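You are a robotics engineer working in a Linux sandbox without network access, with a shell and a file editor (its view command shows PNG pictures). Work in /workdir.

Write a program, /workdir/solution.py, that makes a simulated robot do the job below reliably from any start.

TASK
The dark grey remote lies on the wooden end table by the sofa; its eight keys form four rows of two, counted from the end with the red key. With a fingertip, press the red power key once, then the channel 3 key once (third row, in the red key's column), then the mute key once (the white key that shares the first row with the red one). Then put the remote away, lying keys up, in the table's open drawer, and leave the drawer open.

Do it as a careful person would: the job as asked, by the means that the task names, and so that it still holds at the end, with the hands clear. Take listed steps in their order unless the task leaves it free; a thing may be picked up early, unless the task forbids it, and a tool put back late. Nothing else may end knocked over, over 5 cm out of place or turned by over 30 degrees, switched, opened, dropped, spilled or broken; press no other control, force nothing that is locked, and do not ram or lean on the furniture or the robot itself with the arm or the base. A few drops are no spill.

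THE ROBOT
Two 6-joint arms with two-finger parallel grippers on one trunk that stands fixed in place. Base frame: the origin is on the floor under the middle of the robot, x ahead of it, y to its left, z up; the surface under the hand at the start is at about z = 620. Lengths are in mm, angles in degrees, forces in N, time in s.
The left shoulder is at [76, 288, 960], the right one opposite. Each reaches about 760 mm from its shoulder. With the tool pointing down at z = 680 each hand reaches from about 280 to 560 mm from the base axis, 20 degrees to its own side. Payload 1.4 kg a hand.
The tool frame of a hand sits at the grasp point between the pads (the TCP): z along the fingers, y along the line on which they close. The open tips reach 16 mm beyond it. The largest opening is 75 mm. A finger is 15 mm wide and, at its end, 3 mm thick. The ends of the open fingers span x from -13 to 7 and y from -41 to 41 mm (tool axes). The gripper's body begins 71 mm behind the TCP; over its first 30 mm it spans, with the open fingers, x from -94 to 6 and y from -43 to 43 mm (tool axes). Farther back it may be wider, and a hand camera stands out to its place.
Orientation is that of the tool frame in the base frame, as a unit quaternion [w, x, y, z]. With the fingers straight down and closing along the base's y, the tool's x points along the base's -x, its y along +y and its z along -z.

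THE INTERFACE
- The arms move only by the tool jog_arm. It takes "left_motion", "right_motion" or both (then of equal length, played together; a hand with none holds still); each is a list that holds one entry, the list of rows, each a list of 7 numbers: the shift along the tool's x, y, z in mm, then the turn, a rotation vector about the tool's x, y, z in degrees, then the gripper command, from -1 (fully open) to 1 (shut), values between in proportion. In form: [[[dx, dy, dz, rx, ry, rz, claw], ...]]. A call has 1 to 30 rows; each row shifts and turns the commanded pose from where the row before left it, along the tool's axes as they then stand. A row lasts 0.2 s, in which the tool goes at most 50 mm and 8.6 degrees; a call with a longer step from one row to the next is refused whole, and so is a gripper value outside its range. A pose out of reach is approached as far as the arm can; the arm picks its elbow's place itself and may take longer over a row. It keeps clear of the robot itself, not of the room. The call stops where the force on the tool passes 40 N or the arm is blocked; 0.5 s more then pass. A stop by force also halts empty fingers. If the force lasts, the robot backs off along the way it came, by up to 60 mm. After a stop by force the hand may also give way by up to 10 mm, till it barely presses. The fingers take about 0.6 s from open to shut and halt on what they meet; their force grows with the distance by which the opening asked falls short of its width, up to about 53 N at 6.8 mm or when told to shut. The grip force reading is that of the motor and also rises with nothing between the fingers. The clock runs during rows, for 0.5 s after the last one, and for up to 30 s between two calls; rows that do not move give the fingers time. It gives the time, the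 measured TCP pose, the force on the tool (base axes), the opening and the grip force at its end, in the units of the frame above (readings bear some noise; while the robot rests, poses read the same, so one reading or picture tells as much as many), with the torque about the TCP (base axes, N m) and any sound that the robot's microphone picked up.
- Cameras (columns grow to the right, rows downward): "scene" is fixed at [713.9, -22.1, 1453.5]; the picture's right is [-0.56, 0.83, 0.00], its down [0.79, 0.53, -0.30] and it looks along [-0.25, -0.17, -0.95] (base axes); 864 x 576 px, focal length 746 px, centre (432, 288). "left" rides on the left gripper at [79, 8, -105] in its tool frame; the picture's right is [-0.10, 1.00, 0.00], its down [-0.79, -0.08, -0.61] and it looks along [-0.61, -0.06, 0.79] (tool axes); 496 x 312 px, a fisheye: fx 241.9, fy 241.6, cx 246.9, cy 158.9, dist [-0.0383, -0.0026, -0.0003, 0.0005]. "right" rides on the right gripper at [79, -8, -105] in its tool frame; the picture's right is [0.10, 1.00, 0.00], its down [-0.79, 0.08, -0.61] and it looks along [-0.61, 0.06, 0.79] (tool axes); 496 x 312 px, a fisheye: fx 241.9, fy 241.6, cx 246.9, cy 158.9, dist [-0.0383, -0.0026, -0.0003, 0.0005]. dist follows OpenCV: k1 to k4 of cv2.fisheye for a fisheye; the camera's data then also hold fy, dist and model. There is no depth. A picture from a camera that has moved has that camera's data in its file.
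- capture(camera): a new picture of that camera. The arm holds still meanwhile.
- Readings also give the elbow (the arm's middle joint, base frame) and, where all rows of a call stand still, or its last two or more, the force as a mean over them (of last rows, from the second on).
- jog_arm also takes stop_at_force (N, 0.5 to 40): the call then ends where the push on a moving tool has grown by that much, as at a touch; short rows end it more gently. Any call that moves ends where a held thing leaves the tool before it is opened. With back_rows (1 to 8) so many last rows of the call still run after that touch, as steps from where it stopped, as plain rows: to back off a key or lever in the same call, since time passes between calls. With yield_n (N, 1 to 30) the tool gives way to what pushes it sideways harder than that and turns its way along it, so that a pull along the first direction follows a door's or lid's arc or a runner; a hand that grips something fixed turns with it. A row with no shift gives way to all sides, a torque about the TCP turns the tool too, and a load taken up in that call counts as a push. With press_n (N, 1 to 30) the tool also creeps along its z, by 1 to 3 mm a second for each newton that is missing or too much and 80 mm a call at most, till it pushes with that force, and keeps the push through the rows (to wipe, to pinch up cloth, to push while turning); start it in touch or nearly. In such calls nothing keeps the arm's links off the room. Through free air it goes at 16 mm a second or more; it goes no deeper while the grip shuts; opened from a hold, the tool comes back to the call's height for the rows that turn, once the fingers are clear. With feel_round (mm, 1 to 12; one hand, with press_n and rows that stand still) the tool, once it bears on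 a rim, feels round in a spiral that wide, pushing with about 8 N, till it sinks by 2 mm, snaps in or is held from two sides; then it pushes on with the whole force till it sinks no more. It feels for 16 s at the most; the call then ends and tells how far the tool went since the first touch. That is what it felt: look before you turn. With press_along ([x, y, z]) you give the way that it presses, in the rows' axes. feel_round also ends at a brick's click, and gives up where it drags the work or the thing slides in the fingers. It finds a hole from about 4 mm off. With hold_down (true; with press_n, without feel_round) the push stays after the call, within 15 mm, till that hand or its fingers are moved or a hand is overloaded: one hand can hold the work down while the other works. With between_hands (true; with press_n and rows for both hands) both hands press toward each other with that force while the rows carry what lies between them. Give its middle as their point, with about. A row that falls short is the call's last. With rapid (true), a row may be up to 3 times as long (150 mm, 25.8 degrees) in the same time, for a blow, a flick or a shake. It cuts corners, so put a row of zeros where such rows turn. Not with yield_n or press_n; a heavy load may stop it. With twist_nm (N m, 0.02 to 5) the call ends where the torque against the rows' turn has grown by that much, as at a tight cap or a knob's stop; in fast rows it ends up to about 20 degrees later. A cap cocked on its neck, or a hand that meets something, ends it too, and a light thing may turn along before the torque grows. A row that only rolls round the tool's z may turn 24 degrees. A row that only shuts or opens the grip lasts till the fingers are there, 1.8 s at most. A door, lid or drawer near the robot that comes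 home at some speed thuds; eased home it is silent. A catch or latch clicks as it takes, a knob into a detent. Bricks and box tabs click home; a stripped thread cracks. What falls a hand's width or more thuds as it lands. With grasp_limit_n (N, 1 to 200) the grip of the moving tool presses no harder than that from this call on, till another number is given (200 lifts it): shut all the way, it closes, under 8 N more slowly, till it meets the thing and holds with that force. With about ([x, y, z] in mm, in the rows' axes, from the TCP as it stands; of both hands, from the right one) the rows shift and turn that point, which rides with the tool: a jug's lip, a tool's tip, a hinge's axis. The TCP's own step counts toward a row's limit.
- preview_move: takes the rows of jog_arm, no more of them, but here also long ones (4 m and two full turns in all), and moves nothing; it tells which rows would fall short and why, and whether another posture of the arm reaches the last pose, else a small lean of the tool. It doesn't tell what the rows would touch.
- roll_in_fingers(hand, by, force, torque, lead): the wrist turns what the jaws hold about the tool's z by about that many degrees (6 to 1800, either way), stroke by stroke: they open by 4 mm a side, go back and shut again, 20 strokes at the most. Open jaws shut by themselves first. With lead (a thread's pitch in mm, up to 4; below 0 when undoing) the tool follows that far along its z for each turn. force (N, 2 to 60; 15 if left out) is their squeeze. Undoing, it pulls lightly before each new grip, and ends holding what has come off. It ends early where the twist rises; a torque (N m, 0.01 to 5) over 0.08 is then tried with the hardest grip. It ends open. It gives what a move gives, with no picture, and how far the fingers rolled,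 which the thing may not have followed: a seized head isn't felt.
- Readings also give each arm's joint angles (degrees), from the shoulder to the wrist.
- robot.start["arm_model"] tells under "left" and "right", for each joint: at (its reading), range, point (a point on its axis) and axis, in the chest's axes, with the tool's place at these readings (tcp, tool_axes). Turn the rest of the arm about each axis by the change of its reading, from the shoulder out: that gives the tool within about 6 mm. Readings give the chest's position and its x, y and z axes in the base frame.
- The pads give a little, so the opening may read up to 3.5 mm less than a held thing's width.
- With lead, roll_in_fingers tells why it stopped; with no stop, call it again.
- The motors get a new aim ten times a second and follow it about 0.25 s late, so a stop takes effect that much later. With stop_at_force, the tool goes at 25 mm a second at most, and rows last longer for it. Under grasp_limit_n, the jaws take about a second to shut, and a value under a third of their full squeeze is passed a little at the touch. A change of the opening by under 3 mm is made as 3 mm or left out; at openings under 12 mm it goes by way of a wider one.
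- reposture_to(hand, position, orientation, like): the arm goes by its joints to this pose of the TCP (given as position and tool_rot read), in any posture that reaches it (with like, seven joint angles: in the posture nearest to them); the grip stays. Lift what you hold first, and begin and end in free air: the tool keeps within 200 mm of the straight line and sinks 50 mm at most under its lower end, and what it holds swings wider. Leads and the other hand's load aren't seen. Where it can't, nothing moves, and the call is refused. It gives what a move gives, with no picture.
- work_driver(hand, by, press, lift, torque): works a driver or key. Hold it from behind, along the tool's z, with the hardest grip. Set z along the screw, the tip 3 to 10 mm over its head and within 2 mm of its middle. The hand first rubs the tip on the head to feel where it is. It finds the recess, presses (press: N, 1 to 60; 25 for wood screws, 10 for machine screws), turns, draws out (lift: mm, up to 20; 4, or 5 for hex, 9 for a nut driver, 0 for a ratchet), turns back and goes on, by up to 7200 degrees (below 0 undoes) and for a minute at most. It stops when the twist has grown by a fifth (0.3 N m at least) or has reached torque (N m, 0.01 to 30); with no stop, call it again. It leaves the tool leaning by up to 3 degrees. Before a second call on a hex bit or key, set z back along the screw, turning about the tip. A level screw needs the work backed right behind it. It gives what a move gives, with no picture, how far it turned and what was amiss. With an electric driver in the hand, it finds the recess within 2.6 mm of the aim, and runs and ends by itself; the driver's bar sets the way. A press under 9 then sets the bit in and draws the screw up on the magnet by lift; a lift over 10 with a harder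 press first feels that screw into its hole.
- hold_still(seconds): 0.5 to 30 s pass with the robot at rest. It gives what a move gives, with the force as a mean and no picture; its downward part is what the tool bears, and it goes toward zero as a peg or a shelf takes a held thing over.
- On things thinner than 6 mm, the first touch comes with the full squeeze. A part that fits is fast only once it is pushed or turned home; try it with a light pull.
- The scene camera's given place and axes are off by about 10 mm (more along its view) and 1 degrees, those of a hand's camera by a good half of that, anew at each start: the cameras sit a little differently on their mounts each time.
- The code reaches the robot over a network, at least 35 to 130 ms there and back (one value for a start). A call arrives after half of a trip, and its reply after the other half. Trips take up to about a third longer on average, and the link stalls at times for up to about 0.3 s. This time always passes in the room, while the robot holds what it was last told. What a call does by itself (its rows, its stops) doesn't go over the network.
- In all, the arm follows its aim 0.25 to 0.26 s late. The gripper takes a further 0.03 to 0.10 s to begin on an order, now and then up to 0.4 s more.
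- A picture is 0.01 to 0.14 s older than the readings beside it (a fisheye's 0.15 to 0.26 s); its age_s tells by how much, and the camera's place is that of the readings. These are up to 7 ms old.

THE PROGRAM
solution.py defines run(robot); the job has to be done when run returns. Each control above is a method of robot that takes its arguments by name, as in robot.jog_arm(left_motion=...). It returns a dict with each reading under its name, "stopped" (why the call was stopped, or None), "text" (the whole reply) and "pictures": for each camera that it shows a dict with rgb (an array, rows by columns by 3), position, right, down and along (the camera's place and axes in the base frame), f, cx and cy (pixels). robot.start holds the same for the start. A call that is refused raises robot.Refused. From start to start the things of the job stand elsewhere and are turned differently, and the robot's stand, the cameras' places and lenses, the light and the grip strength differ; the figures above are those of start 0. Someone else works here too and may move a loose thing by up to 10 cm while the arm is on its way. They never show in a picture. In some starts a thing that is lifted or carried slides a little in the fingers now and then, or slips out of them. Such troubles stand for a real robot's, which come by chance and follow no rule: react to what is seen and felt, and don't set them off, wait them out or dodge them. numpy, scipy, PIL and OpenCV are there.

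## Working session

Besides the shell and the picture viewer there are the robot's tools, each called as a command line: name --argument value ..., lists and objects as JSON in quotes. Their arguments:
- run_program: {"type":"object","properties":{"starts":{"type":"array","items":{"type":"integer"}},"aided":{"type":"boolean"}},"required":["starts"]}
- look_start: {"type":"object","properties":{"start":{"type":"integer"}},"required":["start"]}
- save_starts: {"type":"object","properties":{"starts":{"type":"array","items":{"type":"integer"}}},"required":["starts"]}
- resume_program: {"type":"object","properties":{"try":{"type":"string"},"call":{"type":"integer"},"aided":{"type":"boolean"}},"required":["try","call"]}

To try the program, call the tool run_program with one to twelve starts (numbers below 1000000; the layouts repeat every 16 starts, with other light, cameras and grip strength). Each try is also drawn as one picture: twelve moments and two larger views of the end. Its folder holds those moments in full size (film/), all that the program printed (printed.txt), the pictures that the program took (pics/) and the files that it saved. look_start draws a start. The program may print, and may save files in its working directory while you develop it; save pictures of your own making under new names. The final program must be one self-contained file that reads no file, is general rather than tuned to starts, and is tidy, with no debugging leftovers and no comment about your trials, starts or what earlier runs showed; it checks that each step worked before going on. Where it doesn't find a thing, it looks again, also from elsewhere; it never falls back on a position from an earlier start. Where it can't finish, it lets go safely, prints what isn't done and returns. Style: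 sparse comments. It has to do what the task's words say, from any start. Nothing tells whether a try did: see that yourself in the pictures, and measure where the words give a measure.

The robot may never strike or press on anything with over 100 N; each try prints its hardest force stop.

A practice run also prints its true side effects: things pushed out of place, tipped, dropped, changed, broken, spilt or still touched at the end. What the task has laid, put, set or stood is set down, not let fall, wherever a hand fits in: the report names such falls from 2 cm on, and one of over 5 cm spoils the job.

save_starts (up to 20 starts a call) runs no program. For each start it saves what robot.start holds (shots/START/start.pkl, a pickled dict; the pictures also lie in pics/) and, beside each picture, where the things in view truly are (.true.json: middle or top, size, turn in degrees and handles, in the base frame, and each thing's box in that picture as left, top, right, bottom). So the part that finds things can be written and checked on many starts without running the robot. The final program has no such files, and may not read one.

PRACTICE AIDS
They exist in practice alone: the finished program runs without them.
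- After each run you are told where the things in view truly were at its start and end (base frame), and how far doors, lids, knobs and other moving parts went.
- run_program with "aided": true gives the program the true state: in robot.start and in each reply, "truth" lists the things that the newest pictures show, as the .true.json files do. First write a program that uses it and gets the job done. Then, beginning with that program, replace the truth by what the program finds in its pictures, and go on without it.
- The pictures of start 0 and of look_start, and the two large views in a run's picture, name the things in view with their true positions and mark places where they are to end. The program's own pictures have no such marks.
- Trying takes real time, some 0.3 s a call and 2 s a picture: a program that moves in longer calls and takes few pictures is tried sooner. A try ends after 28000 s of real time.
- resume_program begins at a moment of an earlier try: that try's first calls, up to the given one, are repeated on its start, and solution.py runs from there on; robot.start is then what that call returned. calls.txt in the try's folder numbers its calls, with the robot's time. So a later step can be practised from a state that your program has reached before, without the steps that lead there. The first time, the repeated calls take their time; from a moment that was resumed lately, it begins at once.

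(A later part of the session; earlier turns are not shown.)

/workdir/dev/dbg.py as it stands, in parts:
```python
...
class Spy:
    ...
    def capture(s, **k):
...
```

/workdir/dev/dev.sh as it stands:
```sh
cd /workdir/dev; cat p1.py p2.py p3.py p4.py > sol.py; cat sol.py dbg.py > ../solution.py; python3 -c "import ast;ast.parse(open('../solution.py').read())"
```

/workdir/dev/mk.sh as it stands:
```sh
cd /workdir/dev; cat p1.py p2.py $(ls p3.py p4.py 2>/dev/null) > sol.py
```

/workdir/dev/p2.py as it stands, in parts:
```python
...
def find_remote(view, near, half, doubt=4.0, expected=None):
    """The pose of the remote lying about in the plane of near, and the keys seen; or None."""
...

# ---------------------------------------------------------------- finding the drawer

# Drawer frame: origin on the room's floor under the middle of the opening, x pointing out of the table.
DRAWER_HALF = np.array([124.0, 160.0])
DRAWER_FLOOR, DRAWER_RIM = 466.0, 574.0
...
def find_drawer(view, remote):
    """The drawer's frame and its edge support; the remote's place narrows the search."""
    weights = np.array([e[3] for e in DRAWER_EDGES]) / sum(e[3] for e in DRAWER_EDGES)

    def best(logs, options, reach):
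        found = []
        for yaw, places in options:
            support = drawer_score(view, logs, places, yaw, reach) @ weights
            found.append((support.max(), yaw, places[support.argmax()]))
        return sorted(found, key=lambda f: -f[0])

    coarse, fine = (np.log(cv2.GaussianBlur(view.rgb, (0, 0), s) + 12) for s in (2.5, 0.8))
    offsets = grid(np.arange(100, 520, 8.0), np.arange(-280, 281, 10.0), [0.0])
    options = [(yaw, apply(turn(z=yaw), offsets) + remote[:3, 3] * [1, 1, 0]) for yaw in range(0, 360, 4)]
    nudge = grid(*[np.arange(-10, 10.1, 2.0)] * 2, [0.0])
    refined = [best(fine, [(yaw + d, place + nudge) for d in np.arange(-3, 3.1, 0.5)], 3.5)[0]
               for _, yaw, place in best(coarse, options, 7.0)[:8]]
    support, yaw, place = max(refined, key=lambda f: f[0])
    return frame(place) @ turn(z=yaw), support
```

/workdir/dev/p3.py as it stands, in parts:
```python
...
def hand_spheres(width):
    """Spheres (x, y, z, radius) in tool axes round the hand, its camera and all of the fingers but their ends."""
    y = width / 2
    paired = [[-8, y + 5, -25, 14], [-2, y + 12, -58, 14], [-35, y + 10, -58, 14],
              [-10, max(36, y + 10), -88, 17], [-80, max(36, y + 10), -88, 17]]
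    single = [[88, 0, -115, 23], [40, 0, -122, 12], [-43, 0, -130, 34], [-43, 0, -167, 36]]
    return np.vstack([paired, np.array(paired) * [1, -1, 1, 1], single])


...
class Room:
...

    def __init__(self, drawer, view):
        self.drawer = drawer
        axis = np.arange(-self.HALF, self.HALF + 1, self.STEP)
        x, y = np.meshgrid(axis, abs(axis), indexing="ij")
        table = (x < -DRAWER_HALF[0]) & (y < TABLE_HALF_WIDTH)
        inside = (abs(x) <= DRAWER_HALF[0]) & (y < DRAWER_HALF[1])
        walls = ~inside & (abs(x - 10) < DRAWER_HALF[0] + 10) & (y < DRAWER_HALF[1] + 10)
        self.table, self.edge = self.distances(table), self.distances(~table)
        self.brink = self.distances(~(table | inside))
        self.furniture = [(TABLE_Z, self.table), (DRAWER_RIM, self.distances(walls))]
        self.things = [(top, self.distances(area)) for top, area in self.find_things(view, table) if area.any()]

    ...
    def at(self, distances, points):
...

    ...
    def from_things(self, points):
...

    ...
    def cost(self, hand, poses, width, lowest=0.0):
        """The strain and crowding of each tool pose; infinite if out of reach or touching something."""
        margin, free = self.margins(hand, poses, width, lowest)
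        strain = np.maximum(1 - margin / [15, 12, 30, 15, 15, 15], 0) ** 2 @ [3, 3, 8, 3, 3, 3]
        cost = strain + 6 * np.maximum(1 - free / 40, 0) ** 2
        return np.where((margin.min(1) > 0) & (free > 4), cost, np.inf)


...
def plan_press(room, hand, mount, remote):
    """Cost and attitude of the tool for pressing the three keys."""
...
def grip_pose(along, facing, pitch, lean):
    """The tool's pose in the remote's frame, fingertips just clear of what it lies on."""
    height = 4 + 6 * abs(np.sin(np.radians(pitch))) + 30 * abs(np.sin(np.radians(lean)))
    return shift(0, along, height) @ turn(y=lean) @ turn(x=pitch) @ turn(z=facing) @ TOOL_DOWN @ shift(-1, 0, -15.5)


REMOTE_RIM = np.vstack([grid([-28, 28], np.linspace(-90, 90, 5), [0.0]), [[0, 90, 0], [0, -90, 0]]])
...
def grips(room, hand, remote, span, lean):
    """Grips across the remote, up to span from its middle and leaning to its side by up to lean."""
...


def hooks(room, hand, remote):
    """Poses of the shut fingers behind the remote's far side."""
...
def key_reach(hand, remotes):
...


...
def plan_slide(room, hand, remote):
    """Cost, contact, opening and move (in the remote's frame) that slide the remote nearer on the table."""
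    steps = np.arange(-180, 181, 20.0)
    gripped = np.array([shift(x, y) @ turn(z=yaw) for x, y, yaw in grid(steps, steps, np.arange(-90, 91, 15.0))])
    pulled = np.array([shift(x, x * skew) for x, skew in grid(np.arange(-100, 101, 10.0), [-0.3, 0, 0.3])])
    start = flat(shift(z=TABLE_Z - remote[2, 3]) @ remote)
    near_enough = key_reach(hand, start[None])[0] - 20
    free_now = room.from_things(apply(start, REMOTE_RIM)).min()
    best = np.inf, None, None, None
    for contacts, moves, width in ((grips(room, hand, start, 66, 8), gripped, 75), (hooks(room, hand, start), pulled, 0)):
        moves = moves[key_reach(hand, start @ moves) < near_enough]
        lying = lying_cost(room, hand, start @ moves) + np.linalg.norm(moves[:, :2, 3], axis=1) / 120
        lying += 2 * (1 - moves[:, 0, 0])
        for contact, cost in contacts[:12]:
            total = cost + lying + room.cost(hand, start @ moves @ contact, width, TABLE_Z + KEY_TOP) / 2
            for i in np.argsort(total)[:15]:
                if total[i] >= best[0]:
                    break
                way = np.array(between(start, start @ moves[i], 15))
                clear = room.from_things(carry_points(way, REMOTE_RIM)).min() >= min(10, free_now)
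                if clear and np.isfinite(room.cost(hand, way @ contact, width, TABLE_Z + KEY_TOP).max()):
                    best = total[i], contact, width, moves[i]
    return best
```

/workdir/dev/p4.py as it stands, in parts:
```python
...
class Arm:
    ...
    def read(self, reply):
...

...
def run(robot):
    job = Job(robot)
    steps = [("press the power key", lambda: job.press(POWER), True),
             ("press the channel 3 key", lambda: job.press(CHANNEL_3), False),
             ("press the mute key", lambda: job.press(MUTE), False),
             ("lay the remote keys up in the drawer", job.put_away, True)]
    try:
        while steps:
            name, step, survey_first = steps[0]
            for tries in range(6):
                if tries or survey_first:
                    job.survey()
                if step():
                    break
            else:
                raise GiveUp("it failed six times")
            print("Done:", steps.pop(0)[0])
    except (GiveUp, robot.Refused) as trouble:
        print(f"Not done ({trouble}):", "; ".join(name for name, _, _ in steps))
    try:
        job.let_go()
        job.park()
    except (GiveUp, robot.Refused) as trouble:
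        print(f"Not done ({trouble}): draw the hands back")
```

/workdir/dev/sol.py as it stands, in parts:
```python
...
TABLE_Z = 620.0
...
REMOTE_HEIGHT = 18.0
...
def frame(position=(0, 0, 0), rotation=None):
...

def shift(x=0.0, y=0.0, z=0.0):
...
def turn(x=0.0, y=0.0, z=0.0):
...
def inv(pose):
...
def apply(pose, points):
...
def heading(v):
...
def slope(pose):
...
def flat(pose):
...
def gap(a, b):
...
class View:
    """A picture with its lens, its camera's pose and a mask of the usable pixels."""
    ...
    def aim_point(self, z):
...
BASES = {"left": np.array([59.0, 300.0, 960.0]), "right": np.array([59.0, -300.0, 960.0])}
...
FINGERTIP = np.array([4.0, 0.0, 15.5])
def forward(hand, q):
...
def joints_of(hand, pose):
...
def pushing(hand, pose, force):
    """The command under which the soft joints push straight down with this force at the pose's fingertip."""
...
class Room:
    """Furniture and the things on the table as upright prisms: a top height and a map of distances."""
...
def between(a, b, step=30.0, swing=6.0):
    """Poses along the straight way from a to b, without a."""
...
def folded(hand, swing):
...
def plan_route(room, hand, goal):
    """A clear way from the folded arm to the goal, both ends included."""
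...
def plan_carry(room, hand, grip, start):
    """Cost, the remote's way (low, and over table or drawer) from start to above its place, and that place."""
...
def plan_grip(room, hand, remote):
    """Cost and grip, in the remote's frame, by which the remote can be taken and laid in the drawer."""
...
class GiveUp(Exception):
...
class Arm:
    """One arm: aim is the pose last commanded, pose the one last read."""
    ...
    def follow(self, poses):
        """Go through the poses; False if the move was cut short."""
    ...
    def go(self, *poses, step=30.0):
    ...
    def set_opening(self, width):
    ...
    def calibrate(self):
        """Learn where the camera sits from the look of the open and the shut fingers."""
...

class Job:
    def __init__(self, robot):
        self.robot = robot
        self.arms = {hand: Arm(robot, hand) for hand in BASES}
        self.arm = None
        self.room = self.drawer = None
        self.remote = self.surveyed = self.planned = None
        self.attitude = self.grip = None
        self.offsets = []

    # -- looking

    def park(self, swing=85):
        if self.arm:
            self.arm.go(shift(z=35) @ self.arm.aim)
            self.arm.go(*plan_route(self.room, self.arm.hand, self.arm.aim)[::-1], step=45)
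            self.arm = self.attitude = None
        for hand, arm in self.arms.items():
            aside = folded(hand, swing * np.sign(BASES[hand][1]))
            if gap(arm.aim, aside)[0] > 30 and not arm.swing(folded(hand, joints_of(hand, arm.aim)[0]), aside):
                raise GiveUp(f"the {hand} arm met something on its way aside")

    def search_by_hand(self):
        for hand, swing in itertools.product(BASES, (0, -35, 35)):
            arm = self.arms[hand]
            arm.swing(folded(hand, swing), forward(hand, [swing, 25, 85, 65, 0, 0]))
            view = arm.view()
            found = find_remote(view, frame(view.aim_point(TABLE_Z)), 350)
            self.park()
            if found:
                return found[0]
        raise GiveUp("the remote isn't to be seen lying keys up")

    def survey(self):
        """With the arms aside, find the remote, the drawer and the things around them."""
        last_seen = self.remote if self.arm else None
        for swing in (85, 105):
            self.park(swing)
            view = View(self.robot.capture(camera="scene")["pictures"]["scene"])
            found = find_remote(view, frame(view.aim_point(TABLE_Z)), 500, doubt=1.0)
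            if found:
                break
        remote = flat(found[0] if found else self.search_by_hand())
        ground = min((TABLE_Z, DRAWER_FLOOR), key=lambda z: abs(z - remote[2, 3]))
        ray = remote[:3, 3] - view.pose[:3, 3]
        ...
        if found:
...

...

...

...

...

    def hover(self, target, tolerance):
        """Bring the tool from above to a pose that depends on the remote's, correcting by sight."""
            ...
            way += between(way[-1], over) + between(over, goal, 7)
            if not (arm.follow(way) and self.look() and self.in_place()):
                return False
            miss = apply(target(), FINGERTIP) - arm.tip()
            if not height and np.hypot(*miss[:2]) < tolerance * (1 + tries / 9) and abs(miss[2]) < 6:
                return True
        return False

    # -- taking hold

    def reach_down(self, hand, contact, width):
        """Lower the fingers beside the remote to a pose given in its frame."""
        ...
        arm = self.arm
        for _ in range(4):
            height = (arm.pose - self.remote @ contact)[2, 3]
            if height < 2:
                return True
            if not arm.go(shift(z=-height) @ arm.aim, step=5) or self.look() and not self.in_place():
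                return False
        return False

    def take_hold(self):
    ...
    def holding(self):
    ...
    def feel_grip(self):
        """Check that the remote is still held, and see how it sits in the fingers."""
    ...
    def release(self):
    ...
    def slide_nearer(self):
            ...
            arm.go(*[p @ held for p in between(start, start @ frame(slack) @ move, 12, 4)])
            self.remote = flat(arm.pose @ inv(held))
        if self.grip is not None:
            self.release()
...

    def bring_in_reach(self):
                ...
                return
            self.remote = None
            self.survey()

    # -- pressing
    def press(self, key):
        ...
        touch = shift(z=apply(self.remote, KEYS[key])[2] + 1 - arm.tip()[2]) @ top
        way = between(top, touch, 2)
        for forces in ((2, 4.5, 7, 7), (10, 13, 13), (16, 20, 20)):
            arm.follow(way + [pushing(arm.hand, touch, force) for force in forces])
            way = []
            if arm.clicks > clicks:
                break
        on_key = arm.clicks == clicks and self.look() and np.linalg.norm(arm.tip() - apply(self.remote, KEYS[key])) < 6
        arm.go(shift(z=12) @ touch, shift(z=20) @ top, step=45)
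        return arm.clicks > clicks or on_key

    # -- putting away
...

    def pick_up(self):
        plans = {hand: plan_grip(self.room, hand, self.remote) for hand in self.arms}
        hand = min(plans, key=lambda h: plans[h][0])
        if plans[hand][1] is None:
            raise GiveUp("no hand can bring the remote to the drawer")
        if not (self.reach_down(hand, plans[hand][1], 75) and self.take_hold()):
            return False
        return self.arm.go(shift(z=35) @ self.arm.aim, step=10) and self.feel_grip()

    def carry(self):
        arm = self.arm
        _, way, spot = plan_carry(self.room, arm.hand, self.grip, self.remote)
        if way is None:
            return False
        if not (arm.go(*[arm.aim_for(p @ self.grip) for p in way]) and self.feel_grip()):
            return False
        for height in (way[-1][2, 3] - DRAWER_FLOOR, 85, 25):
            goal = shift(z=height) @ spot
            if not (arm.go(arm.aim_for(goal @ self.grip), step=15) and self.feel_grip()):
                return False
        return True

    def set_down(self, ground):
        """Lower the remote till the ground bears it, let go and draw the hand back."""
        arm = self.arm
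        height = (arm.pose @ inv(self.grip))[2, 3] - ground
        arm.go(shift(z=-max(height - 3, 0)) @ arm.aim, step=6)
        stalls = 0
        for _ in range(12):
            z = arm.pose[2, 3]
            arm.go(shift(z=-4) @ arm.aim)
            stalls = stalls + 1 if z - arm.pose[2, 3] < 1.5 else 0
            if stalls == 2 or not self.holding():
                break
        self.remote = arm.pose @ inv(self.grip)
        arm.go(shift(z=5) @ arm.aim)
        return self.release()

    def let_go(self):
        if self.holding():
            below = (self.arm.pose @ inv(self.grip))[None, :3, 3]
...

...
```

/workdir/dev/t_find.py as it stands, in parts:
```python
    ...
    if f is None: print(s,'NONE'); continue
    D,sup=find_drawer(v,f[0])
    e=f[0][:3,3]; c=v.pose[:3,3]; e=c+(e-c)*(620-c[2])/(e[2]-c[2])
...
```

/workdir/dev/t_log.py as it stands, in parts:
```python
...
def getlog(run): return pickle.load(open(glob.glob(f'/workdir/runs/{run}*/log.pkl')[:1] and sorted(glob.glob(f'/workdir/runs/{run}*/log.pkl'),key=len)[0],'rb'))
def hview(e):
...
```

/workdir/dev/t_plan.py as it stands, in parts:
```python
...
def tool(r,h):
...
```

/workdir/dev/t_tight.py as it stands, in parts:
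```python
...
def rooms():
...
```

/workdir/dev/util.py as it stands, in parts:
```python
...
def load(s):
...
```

```bash
cd /workdir/dev; cat > t_h.py <<'E'
from t_log import *
for run in sys.argv[1:]:
    o=[]
    for n,e in enumerate(getlog(run),1):
        if e['cam']!='scene' and 50<e['width']<60:
            f=find_remote(hview(e),e['remote'],120,20.,e['remote'])
            if f:
                g=inv(f[0])@e['pose']; o.append(f"#{n} {len(f[1])}k {apply(g,FINGERTIP)} p{np.degrees(g[1,2]):.0f} w{e['width']}")
    print(run,*o,sep='\n   ')
E
python3 t_h.py 011_start46 012_start5 010_start19 007_start2; python3 t_log.py 011_start46 19 20 21 22 23 24 >/dev/null
```

```text
011_start46
   #20 7k [0.4 0.9 6. ] p-27 w55.5
   #21 7k [0.7 0.2 5.7] p-27 w55.5
   #22 8k [-2.6 -5.9 12.1] p-27 w55.1
   #23 8k [-2.5 -5.5 12.4] p-27 w55.1
   #24 7k [-1.9 -5.4 12.3] p-27 w55.1
   #25 8k [-0.1  1.1 16.3] p-25 w55.1
012_start5
   #18 8k [-0.1  1.9  3.4] p-7 w55.4
   #19 8k [0.1 2.2 5.7] p-5 w55.4
   #20 7k [0.2 1.9 8.4] p-4 w55.4
   #21 8k [0.4 1.9 8.5] p-4 w55.4
   #22 7k [0.1 1.8 8.8] p-4 w55.4
   #23 8k [0.2 2.1 9. ] p-5 w55.4
010_start19
   #27 8k [-0.2 -3.7  4.6] p-0 w55.5
   #28 8k [-0.2 -3.7  4.6] p-0 w55.5
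   #29 8k [-0.1 -4.   7.7] p-1 w55.5
   #30 8k [-0.  -4.3 10. ] p-1 w55.5
   #31 8k [ 0.  -4.4 10.3] p-1 w55.5
   #32 8k [ 0.  -4.2 10. ] p-0 w55.5
007_start2
   #28 7k [ 0.  -2.9  6.4] p28 w55.4
   #29 7k [-0.2 -2.2  6.2] p28 w55.4
   #35 8k [-0.2 -2.4  5.7] p24 w55.4
   #36 8k [-0.4 -1.5  5.4] p24 w55.4
   #37 7k [-1.1  7.2  0.9] p25 w55.4
   #38 6k [-1.  16.1 -2.5] p27 w55.4
   #39 7k [-1.1 11.1 -0.8] p26 w55.4
   #40 8k [ 0.3 -1.4  5.1] p24 w55.4
```

View /workdir/dev/h.jpg

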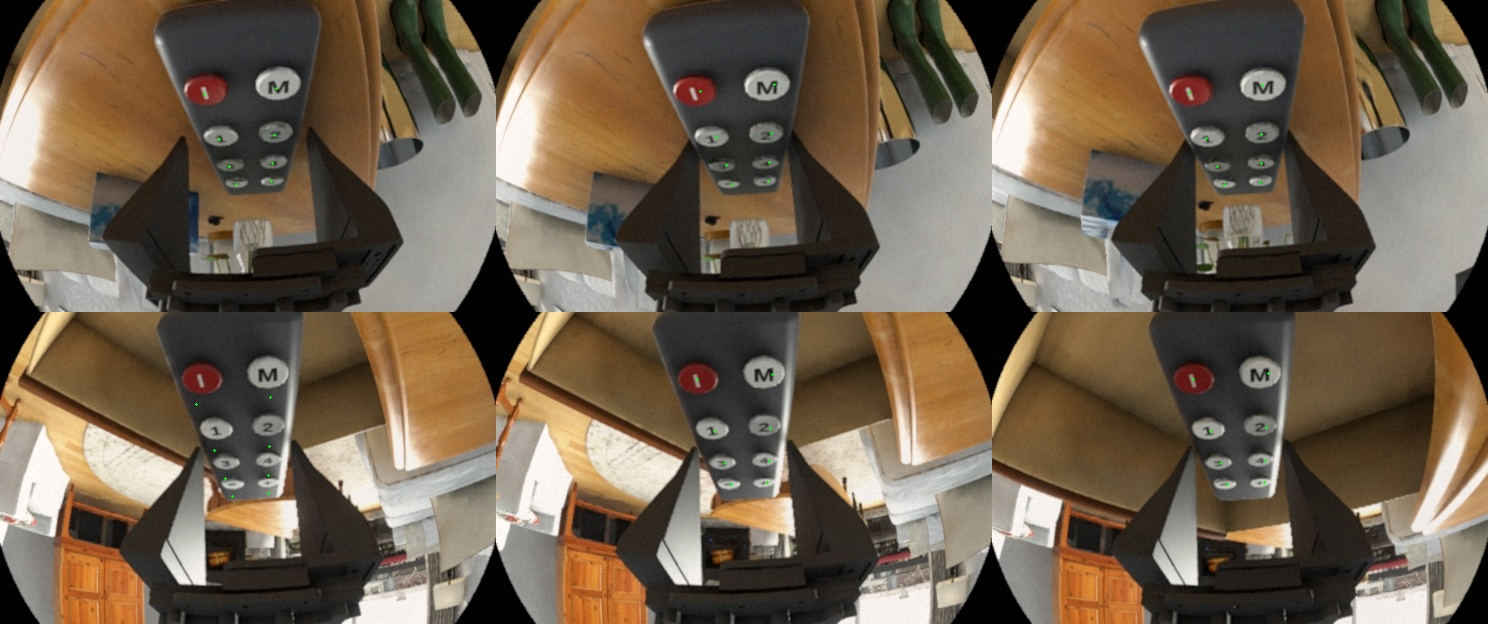

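```bash
cd /workdir/dev; cp p3.py p3_b.py; cp p4.py p4_b.py; python3 - <<'E'
s=open('p3.py').read()
def rep(a,b):
    global s
    assert s.count(a)==1,(s.count(a),a); s=s.replace(a,b)
rep("single = [[88, 0, -115, 23], [40, 0, -122, 12], [-43, 0, -130, 34], [-43, 0, -167, 36]]",
    "single = [[88, 0, -115, 23], [58, 0, -121, 12], [34, 0, -122, 12], [-43, 0, -130, 34], [-43, 0, -167, 36]]")
rep('''    def __init__(self, drawer, view):
        self.drawer = drawer
''','''    def __init__(self, drawer, view, failures=()):
        self.drawer, self.failures = drawer, failures
''')
rep('''        cost = strain + 6 * np.maximum(1 - free / 40, 0) ** 2
''','''        cost = strain + 6 * np.maximum(1 - free / 40, 0) ** 2 + 12 * np.maximum(1 - free / 18, 0) ** 2
        for failed in self.failures:
            alike = (poses[:, :3, :3] * failed[:3, :3]).sum(axis=(1, 2)) > 1 + 2 * np.cos(np.radians(12))
            cost += 3 * (alike & (np.linalg.norm(poses[:, :3, 3] - failed[:3, 3], axis=1) < 120))
''')
rep('''"""The strain and crowding of each tool pose; infinite if out of reach or touching something."""''',
    '''"""Strain, crowding and likeness to a failed pose; infinite if out of reach or touching something."""''')
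rep("height = 4 + 6 * abs(np.sin(np.radians(pitch))) + 30","height = 2 + 3 * abs(np.sin(np.radians(pitch))) + 30")
open('p3.py','w').write(s)
E
sh mk.sh; python3 t_tight.py
```

```text
0    slide right 14.8 75 at [ 2.1 68.8] pitch -14 lean -8 free 19(#10:19) jm 8(j3)
0 r 1.9 at [0.  0.9] pitch -7 lean -0 free 23(#6:23) jm 34(j3) | 0.8 spot [ 0. -0.] 75 free 40(#10:40) jm 22(j2) wall 66.0 way 44.0 36.0
1 l 1.7 at [ 0.  -2.8] pitch -14 lean 0 free 27(#2:27) jm 46(j2) | 0.9 spot [-30.  15.] 90 free 36(#3:36) jm 17(j2) wall 55.0 way 51.0 51.0
2    slide left 10.4 75 at [  0.  -37.6] pitch -21 lean 0 free 44(#0:44) jm 21(j3)
2 l 0.9 at [ 0. -1.] pitch -0 lean 0 free 42(#0:42) jm 27(j6) | 0.9 spot [0. 0.] -105 free 47(#9:47) jm 18(j2) wall 66.0 way 72.0 27.0
3    slide right 20.8 0 at [41.2  4. ] pitch -0 lean -30 free 39(#0:39) jm 16(j6)
3    slide right 10.0 75 at [-2.1  2.8] pitch -14 lean 8 free 36(#9:36) jm 25(j3)
3 r 1.2 at [0.  0.9] pitch -7 lean -0 free 31(#6:31) jm 31(j3) | 0.8 spot [ 0. -0.] 75 free 40(#10:40) jm 22(j2) wall 66.0 way 50.0 33.0
4 l 1.1 at [ 0.  -2.9] pitch 7 lean 0 free 41(#0:41) jm 31(j6) | 1.1 spot [15.  0.] 90 free 40(#16:40) jm 23(j2) wall 70.0 way 71.0 24.0
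5 l 1.3 at [0.  0.9] pitch -7 lean -0 free 44(#0:44) jm 53(j2) | 1.3 spot [ 0. -0.] -60 free 38(#4:38) jm 26(j2) wall 55.0 way 74.0 45.0
6    slide right 8.0 75 at [  1.  -70.6] pitch -21 lean 4 free 43(#5:43) jm 24(j3)
6 r 4.2 at [  0.  -24.6] pitch -21 lean 0 free 22(#7:22) jm 52(j3) | 1.7 spot [-15. -30.] -120 free 39(#10:39) jm 24(j2) wall 38.0 way 46.0 45.0
7    slide right 6.8 75 at [  2.1 -35.8] pitch -14 lean 8 free 42(#5:42) jm 22(j3)
7 r 1.0 at [ 0.  -0.9] pitch -7 lean 0 free 35(#7:35) jm 50(j2) | 0.8 spot [ 0. -0.] -105 free 40(#10:40) jm 22(j2) wall 66.0 way 55.0 55.0
8    slide right 2.6 75 at [  0.  -37.6] pitch -21 lean 0 free 44(#0:44) jm 37(j3)
8 r 0.8 at [0. 1.] pitch -0 lean 0 free 42(#0:42) jm 43(j2) | 0.8 spot [ 0. -0.] -90 free 53(#16:53) jm 18(j2) wall 70.0 way 72.0 47.0
9 l 9.0 at [  0.  -13.6] pitch -28 lean -0 free 33(#0:43) jm 22(j3) | 5.9 spot [  0. -30.] -135 free 22(#10:22) jm 9(j2) wall 41.0 way 73.0 19.0
10 l 8.1 at [0.  6.4] pitch -28 lean -0 free 33(#0:43) jm 29(j3) | 6.4 spot [-15.   0.] -120 free 17(#10:17) jm 10(j2) wall 40.0 way 73.0 27.0
11 l 1.6 at [0.  0.9] pitch -7 lean -0 free 44(#0:44) jm 52(j2) | 1.5 spot [0. 0.] -60 free 38(#4:38) jm 24(j2) wall 55.0 way 52.0 50.0
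12 l 1.4 at [ 0.  -2.8] pitch -14 lean 0 free 33(#16:33) jm 35(j6) | 1.0 spot [ 0. 15.] 90 free 36(#10:36) jm 26(j2) wall 55.0 way 41.0 35.0
13    slide right 4.6 75 at [  0.  -39.4] pitch -28 lean 0 free 33(#0:43) jm 24(j3)
13 r 0.9 at [0. 1.] pitch -0 lean 0 free 42(#0:42) jm 45(j2) | 0.9 spot [ 0. -0.] -105 free 47(#9:47) jm 18(j2) wall 66.0 way 72.0 50.0
14 l 7.4 at [0.  6.4] pitch -28 lean -0 free 33(#0:43) jm 27(j6) | 5.8 spot [-15.   0.] -120 free 17(#10:17) jm 10(j2) wall 40.0 way 73.0 27.0
15 l 10.8 at [-1.1  1. ] pitch -0 lean -4 free 42(#0:42) jm 46(j2) | 8.8 spot [  0. -75.] 165 free 19(#4:19) jm 9(j2) wall 30.0 way 67.0 10.0
```

```bash
cd /workdir/runs; python3 - <<'E'
import glob,re
import numpy as np
for f in sorted(glob.glob('01*/out.txt')):
    on=False; P=[]; F=[]; tz=None
    for l in open(f):
        if '> set_down 466' in l: on=True
        m=re.search(r'jog \w+ 1 \[([^\]]*)\] \[([^\]]*)\] ([\d.]+)',l)
        if on and m and float(m[3])<60: P.append(eval(m[1])); F.append(eval(m[2])[2])
    P=np.array(P)
    if len(P): print(f[:-8],'z',P[:,2],'lat',np.hypot(*(P[:,:2]-P[0,:2]).T).round(),'Fz',F)
E
```

```text
010_start16 z [485.3 484.4 483.9 484.3] lat [0. 4. 6. 6.] Fz [2.8, 4.3, 7.9, -1.5]
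010_start18 z [484.7 483.9 483.7 484.3] lat [0. 3. 3. 3.] Fz [2.8, 1.8, 11.5, -3.2]
010_start19 z [491.4 490.4 489.6 489.3] lat [0. 4. 7. 7.] Fz [3.0, 7.8, 6.4, -0.9]
010_start22 z [486.6 485.6 485.  485.4] lat [0. 0. 1. 1.] Fz [3.9, 7.9, 8.1, 0.9]
010_start29 z [487.3 486.  484.9 485.2] lat [0. 5. 8. 8.] Fz [2.0, 4.1, 6.7, 2.4]
011_start39 z [487.3 486.5 486.3 486.6] lat [0. 2. 6. 6.] Fz [1.7, 7.4, 10.1, 0.1]
011_start40 z [489.8 488.2 487.9 487.5 488.1] lat [ 0.  5.  8. 10. 11.] Fz [5.7, 7.1, 9.6, 13.3, 3.6]
011_start41 z [487.8 486.3 486.2 485.7 486.4] lat [0. 1. 3. 7. 8.] Fz [-0.8, 7.8, 6.9, 12.8, -1.7]
011_start42 z [487.3 486.5 485.8 486.7] lat [0. 1. 2. 2.] Fz [4.1, 8.4, 2.8, -3.2]
011_start46 z [501.8 499.2 497.7 497.4 497.5 497.8] lat [ 0.  1.  4.  8. 13. 13.] Fz [4.7, 4.6, 6.0, 9.3, 3.1, -0.8]
011_start47 z [490.9 490.1 490.7] lat [0. 4. 4.] Fz [7.4, 5.3, -8.9]
012_start25 z [488.8 488.1 488.9] lat [0. 2. 2.] Fz [4.6, 8.6, -3.4]
012_start31 z [492.3 491.1 489.1 487.4 486.7 486.3 487.3] lat [ 0.  5.  8. 12. 13. 15. 16.] Fz [5.1, 0.1, 5.4, 7.4, 10.0, 13.4, -2.0]
012_start5 z [491.  489.5 488.2 487.7 488.4] lat [0. 5. 6. 6. 6.] Fz [2.2, 4.5, 7.8, 10.3, 2.9]
```

```bash
cd /workdir/dev; python3 - <<'E'
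s=open('p2.py').read()
def rep(a,b):
    global s
    assert s.count(a)==1,(s.count(a),a); s=s.replace(a,b)
rep('''    """The drawer's frame and its edge support; the remote's place narrows the search."""''','''    """The drawer's frame, or None; the remote's place narrows the search."""''')
rep("    return frame(place) @ turn(z=yaw), support","    return frame(place) @ turn(z=yaw) if support > 0.35 else None")
open('p2.py','w').write(s)

s=open('p4.py').read()
a=s.index('class Job:'); b=s.index('    def hover(')
s=s[:a]+'''class Job:
    def __init__(self, robot):
        self.robot = robot
        self.arms = {hand: Arm(robot, hand) for hand in BASES}
        self.arm = None                       # the arm at work
        self.room = self.drawer = None
        self.remote = self.planned = None     # where it is taken to lie now, and was for the plan
        self.surveyed = self.sighted = None   # as last seen by the scene camera and by a hand's
        self.attitude = self.grip = None
        self.offsets, self.failures = [], []

    def failed(self):
        """Note that the tool's pose didn't serve, so that the next plan differs."""
        self.failures.append(self.arm.aim)
        return False

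    # -- looking

    def park(self, swing=85):
        if self.arm:
            self.arm.go(shift(z=35) @ self.arm.aim)
            self.arm.go(*plan_route(self.room, self.arm.hand, self.arm.aim)[::-1], step=45)
            self.arm = self.attitude = None
        for hand, arm in self.arms.items():
            aside = folded(hand, swing * np.sign(BASES[hand][1]))
            if gap(arm.aim, aside)[0] > 30 and not arm.swing(folded(hand, joints_of(hand, arm.aim)[0]), aside):
                raise GiveUp(f"the {hand} arm met something on its way aside")

    def search_by_hand(self):
        for hand, swing in itertools.product(BASES, (0, -35, 35)):
            arm = self.arms[hand]
            arm.swing(folded(hand, swing), forward(hand, [swing, 25, 85, 65, 0, 0]))
            view = arm.view()
            found = find_remote(view, frame(view.aim_point(TABLE_Z)), 350)
            self.park()
            if found:
                return grounded(view, found[0]) @ flat(found[0])
        raise GiveUp("the remote isn't to be seen lying keys up")

    def survey(self):
        """With the arms aside, find the remote, the drawer and the things around them."""
        for swing in (85, 105, 95):
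            self.park(swing)
            view = View(self.robot.capture(camera="scene")["pictures"]["scene"])
            found = find_remote(view, frame(view.aim_point(TABLE_Z)), 500, doubt=1.0)
            if found:
                correction = grounded(view, found[0])
                self.surveyed, view.pose = correction @ flat(found[0]), correction @ view.pose
            elif swing == 95:
                self.surveyed, self.sighted = inv(self.offset()) @ self.search_by_hand(), None
            else:
                continue
            if self.drawer is None:
                self.drawer = find_drawer(view, self.surveyed)
            if self.drawer is not None:
                self.room = Room(self.drawer, view, self.failures)
                self.align()
                self.remote, self.sighted = self.offset() @ self.surveyed, None
                return
        raise GiveUp("the open drawer isn't to be seen")

    def offset(self):
        return shift(*np.median(self.offsets, axis=0)) if self.offsets else frame()

    def align(self):
        """Correct the scene camera's view of the room by where a hand's camera has seen the remote."""
        if self.sighted is not None and np.all(np.less(gap(flat(self.sighted), self.surveyed), (50, 7))):
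            self.offsets.append((self.sighted - self.surveyed)[:2, 3])
        self.room.drawer = self.offset() @ self.drawer

    def look(self, doubt=3.0):
        """Update the remote's pose from the hand's camera; False if it isn't seen."""
        view = self.arm.view()
        found = find_remote(view, self.remote, 120, doubt, self.remote) or find_remote(view, flat(self.remote), 260)
        self.sighted = found[0] if found else None
        if found:
            self.remote = found[0]
        return bool(found)

    def in_place(self, reach=20):
        return np.all(np.less(gap(flat(self.remote), flat(self.planned)), (reach, 10)))

    def approach(self, hand, pose, width):
        """Bring a hand near the remote; False if that doesn't lie where it was seen."""
        arm = self.arm = self.arms[hand]
        self.planned = self.remote
        way = plan_route(self.room, hand, pose)
        if not (arm.swing(way[0]) and arm.go(*way[1:], step=45)):
            return self.failed()
        for _ in range(3):
            if not arm.calibrated:
                arm.calibrate()
        arm.set_opening(width)
        if not (self.look() or arm.go(arm.aim @ shift(z=-35)) and self.look()):
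            return self.failed()
        if not self.in_place(28):
            return False
        self.align()
        self.planned = self.remote
        return True

'''+s[b:]
rep('''            if not (arm.follow(way) and self.look() and self.in_place()):
                return False
''','''            if not (arm.follow(way) and self.look()):
                break
            if not self.in_place():
                return False
''')
rep('''abs(miss[2]) < 6:
                return True
        return False
''','''abs(miss[2]) < 6:
                return True
        return self.failed()
''')
rep('''        for _ in range(4):
            height = (arm.pose - self.remote @ contact)[2, 3]
            if height < 2:
                return True
            if not arm.go(shift(z=-height) @ arm.aim, step=5) or self.look() and not self.in_place():
                return False
        return False
''','''        for tolerance in (0, 1.5, 3, 4):
            height = (arm.pose - self.remote @ contact)[2, 3]
            if height < tolerance:
                return True
            if not arm.go(shift(z=-height) @ arm.aim, step=5) or self.look() and not self.in_place():
                break
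        return self.failed()
''')
rep('''            self.remote = flat(arm.pose @ inv(held))
''','''            self.remote, self.sighted = flat(arm.pose @ inv(held)), None
''')
rep('''            self.remote = None
            self.survey()
''','''            self.survey()
''')
rep('''        way = between(top, touch, 2)
        for forces in ((2, 4.5, 7, 7), (10, 13, 13), (16, 20, 20)):
            arm.follow(way + [pushing(arm.hand, touch, force) for force in forces])
            way = []
            if arm.clicks > clicks:
                break
''','''        way = between(top, touch, 2)
        for forces in ((2, 4.5, 7, 7), (10, 13, 13), (16, 20, 20)):
            if arm.clicks == clicks:
                arm.follow(way + [pushing(arm.hand, touch, force) for force in forces])
                way = []
''')
rep("        return arm.clicks > clicks or on_key\n","        return arm.clicks > clicks or on_key or self.failed()\n")
a=s.index('    def pick_up('); b=s.index('    def let_go(')
s=s[:a]+'''    def pick_up(self):
        plans = {hand: plan_grip(self.room, hand, self.remote) for hand in self.arms}
        hand = min(plans, key=lambda h: plans[h][0])
        if plans[hand][1] is None:
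            raise GiveUp("no hand can bring the remote to the drawer")
        if not (self.reach_down(hand, plans[hand][1], 75) and self.take_hold()):
            return False
        lifted = self.arm.go(shift(z=35) @ self.arm.aim, step=10) and self.feel_grip()
        return lifted and apply(self.grip, FINGERTIP)[2] < REMOTE_HEIGHT - 6

    def carry(self):
        """Bring the remote to just above the drawer's floor; if the hand is held up, back where it came from."""
        arm = self.arm
        _, way, spot = plan_carry(self.room, arm.hand, self.grip, self.remote)
        if way is None:
            return self.failed()
        retreat = [p @ self.grip for p in way[::-1]]
        for stage in (way, [way[-1], shift(z=85) @ spot], [shift(z=25) @ spot]):
            poses = [p @ self.grip for p in stage]
            arrived = arm.go(*map(arm.aim_for, poses), step=20) and arm.pose[2, 3] < poses[-1][2, 3] + 15
            if not self.feel_grip():
                return False
            if not arrived:
                self.failed()
                arm.go(*retreat)
                return False
        return True

    def set_down(self, ground):
        """Lower the remote till the ground bears it, let go and draw the hand back."""
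        arm = self.arm
        height = (arm.pose @ inv(self.grip))[2, 3] - ground
        arm.go(shift(z=-max(height - 3, 0)) @ arm.aim, step=6)
        trail = (arm.pose - arm.aim)[2, 3]
        for _ in range(12):
            if not (arm.go(shift(z=-4) @ arm.aim) and self.holding()) or (arm.pose - arm.aim)[2, 3] > trail + 6:
                break
        self.remote = arm.pose @ inv(self.grip)
        arm.go(shift(z=5) @ arm.aim)
        return self.release()

'''+s[b:]
open('p4.py','w').write(s)

s=open('p2.py').read()
rep('''

# ---------------------------------------------------------------- finding the drawer
''','''

def grounded(view, remote):
    """The shift along the line of sight that brings the remote onto the table or the drawer's floor."""
    ground = min((TABLE_Z, DRAWER_FLOOR), key=lambda z: abs(z - remote[2, 3]))
    ray = remote[:3, 3] - view.pose[:3, 3]
    return frame(ray * (ground - remote[2, 3]) / ray[2])


# ---------------------------------------------------------------- finding the drawer
''')
open('p2.py','w').write(s)
E
sh dev.sh; sed -i 's/D,sup=find_drawer(v,f\[0\])/D,sup=find_drawer(v,f[0]),0/' t_find.py; python3 -m pyflakes sol.py 2>&1 | head; awk 'length>120{print FILENAME": "FNR": "length}' sol.py
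```

```text
python3.13: No module named pyflakes
sol.py: 720: 122
```

```bash
cd /workdir/dev; python3 - <<'E'
s=open('p4.py').read()
def rep(a,b):
    global s
    assert s.count(a)==1,(s.count(a),a); s=s.replace(a,b)
a=s.index('        retreat = [p @'); b=s.index('    def set_down(')
s=s[:a]+'''        for stage, slack in ((way, 30), ([way[-1], shift(z=85) @ spot], 30), ([shift(z=25) @ spot], 12)):
            poses = [p @ self.grip for p in stage]
            arrived = arm.go(*map(arm.aim_for, poses), step=20) and arm.pose[2, 3] < poses[-1][2, 3] + slack
            if not self.feel_grip():
                return False
            if not arrived:
                self.failed()
                nearest = np.linalg.norm((way - self.remote)[:, :2, 3], axis=1).argmin()
                arm.go(*(way[nearest::-1] @ self.grip))
                return False
        return True

'''+s[b:]
rep('''        for tolerance in (0, 1.5, 3, 4):
            height = (arm.pose - self.remote @ contact)[2, 3]
            if height < tolerance:
                return True
            if not arm.go(shift(z=-height) @ arm.aim, step=5) or self.look() and not self.in_place():
                break
''','''        for tries in range(4):
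            height = (arm.pose - self.remote @ contact)[2, 3]
            if height < 1.5 * tries:
                return True
            if tries and height > 10 or not arm.go(shift(z=-height) @ arm.aim, step=5):
                break
            if self.look() and not self.in_place():
                return False
''')
rep("for tries in range(6):","for tries in range(8):"); rep("it failed six times","it failed eight times")
open('p4.py','w').write(s)
s=open('p3.py').read()
rep('''    for contacts, moves, width in ((grips(room, hand, start, 66, 8), gripped, 75), (hooks(room, hand, start), pulled, 0)):
''','''    means = (grips(room, hand, start, 66, 8), gripped, 75), (hooks(room, hand, start), pulled, 0)
    for contacts, moves, width in means:
''')
open('p3.py','w').write(s)
E
sh dev.sh; cat > t_moved.py <<'E'
from t_tight import *
from multiprocessing import Pool
cv2.setNumThreads(1)
RS=rooms()
M={h:inv(tool(load(0)[0],h))@View(load(0)[0]['pictures'][h]).pose for h in BASES}
def one(k):
    s=k%16; v,D,R0=RS[s]; room=Room(D,v); rng=np.random.default_rng(k)
    for _ in range(500):
        a=rng.uniform(0,6.28); r=rng.uniform(40,100); R=shift(r*np.cos(a),r*np.sin(a))@R0@turn(z=rng.uniform(-25,25))
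        if room.at(room.edge,apply(R,REMOTE_RIM)).min()>4 and room.from_things(apply(R,REMOTE_RIM)).min()>4: break
    else: return f'{k} no room'
    o=f'{k:3d} L{s} {R[:2,3].round()} h{heading(R[:3,1])-90:.0f} free {room.from_things(apply(R,REMOTE_RIM)).min():.0f}'
    for it in range(4):
        reach=min(key_reach(h,R[None])[0] for h in BASES)
        if reach<535: break
        P={h:plan_slide(room,h,R) for h in BASES}; h=min(P,key=lambda h:P[h][0]); c,G,w,m=P[h]
        if G is None: o+=f' NOSLIDE({reach:.0f})'; break
        o+=f' slide({reach:.0f},w{w},{c:.0f})'; R=R@m
    c,a=min((plan_press(room,h,M[h],R) for h in BASES),key=lambda p:p[0]); o+=f' press {c:.1f} t{180-slope(a):.0f}'
    g=min(plan_grip(room,h,R)[0] for h in BASES); o+=f' grip {g:.1f}'
    return o
if __name__=='__main__':
    for o in Pool(2).imap(one,range(int(sys.argv[1]))): print(o,flush=True)
E
time python3 t_moved.py 96 > moved.txt; grep -c . moved.txt; grep -E "inf|NOSLIDE|no room|press [1-9][0-9]|grip [1-9][0-9]" moved.txt
```

```text
96
  3 L3 [ 654. -113.] h40 free 111 NOSLIDE(615) press 4.6 t35 grip inf
 15 L15 [508. 253.] h-115 free 57 press 0.6 t10 grip 10.7
 19 L3 [ 662. -119.] h36 free 108 NOSLIDE(624) press 5.4 t40 grip inf
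 26 L10 [380. 368.] h-215 free 11 press 0.7 t15 grip 10.4
 31 L15 [485. 248.] h-73 free 17 press 0.3 t10 grip 11.8
 35 L3 [ 650. -156.] h0 free 32 NOSLIDE(638) press 4.5 t35 grip inf
 47 L15 [515. 291.] h-106 free 11 press 1.0 t15 grip 12.8
 51 L3 [ 662. -162.] h13 free 49 NOSLIDE(634) press 4.2 t30 grip inf
 54 L6 [ 651. -107.] h-137 free 115 NOSLIDE(663) press 8.0 t45 grip inf
 55 L7 [ 648. -147.] h-165 free 50 NOSLIDE(625) press 6.0 t35 grip inf
 58 L10 [371. 393.] h-225 free 6 press 0.9 t10 grip 12.0
 63 L15 [507. 227.] h-98 free 69 press 0.5 t15 grip 10.9
 67 L3 [ 652. -169.] h1 free 24 NOSLIDE(636) press 4.6 t30 grip inf
 70 L6 [ 721. -196.] h-118 free 59 NOSLIDE(728) press inf t0 grip inf
 71 L7 [ 676. -142.] h-150 free 95 NOSLIDE(668) press 8.2 t45 grip inf
 74 L10 [433. 307.] h-184 free 5 press 1.4 t15 grip 19.6
 79 L15 [470. 259.] h-74 free 15 press 0.2 t5 grip 12.1
 83 L3 [ 656. -183.] h19 free 45 NOSLIDE(616) press 4.6 t35 grip inf
 95 L15 [417. 315.] h-104 free 41 press 0.4 t0 grip 11.0
real	0m51.524s
user	1m40.087s
sys	0m1.121s
```

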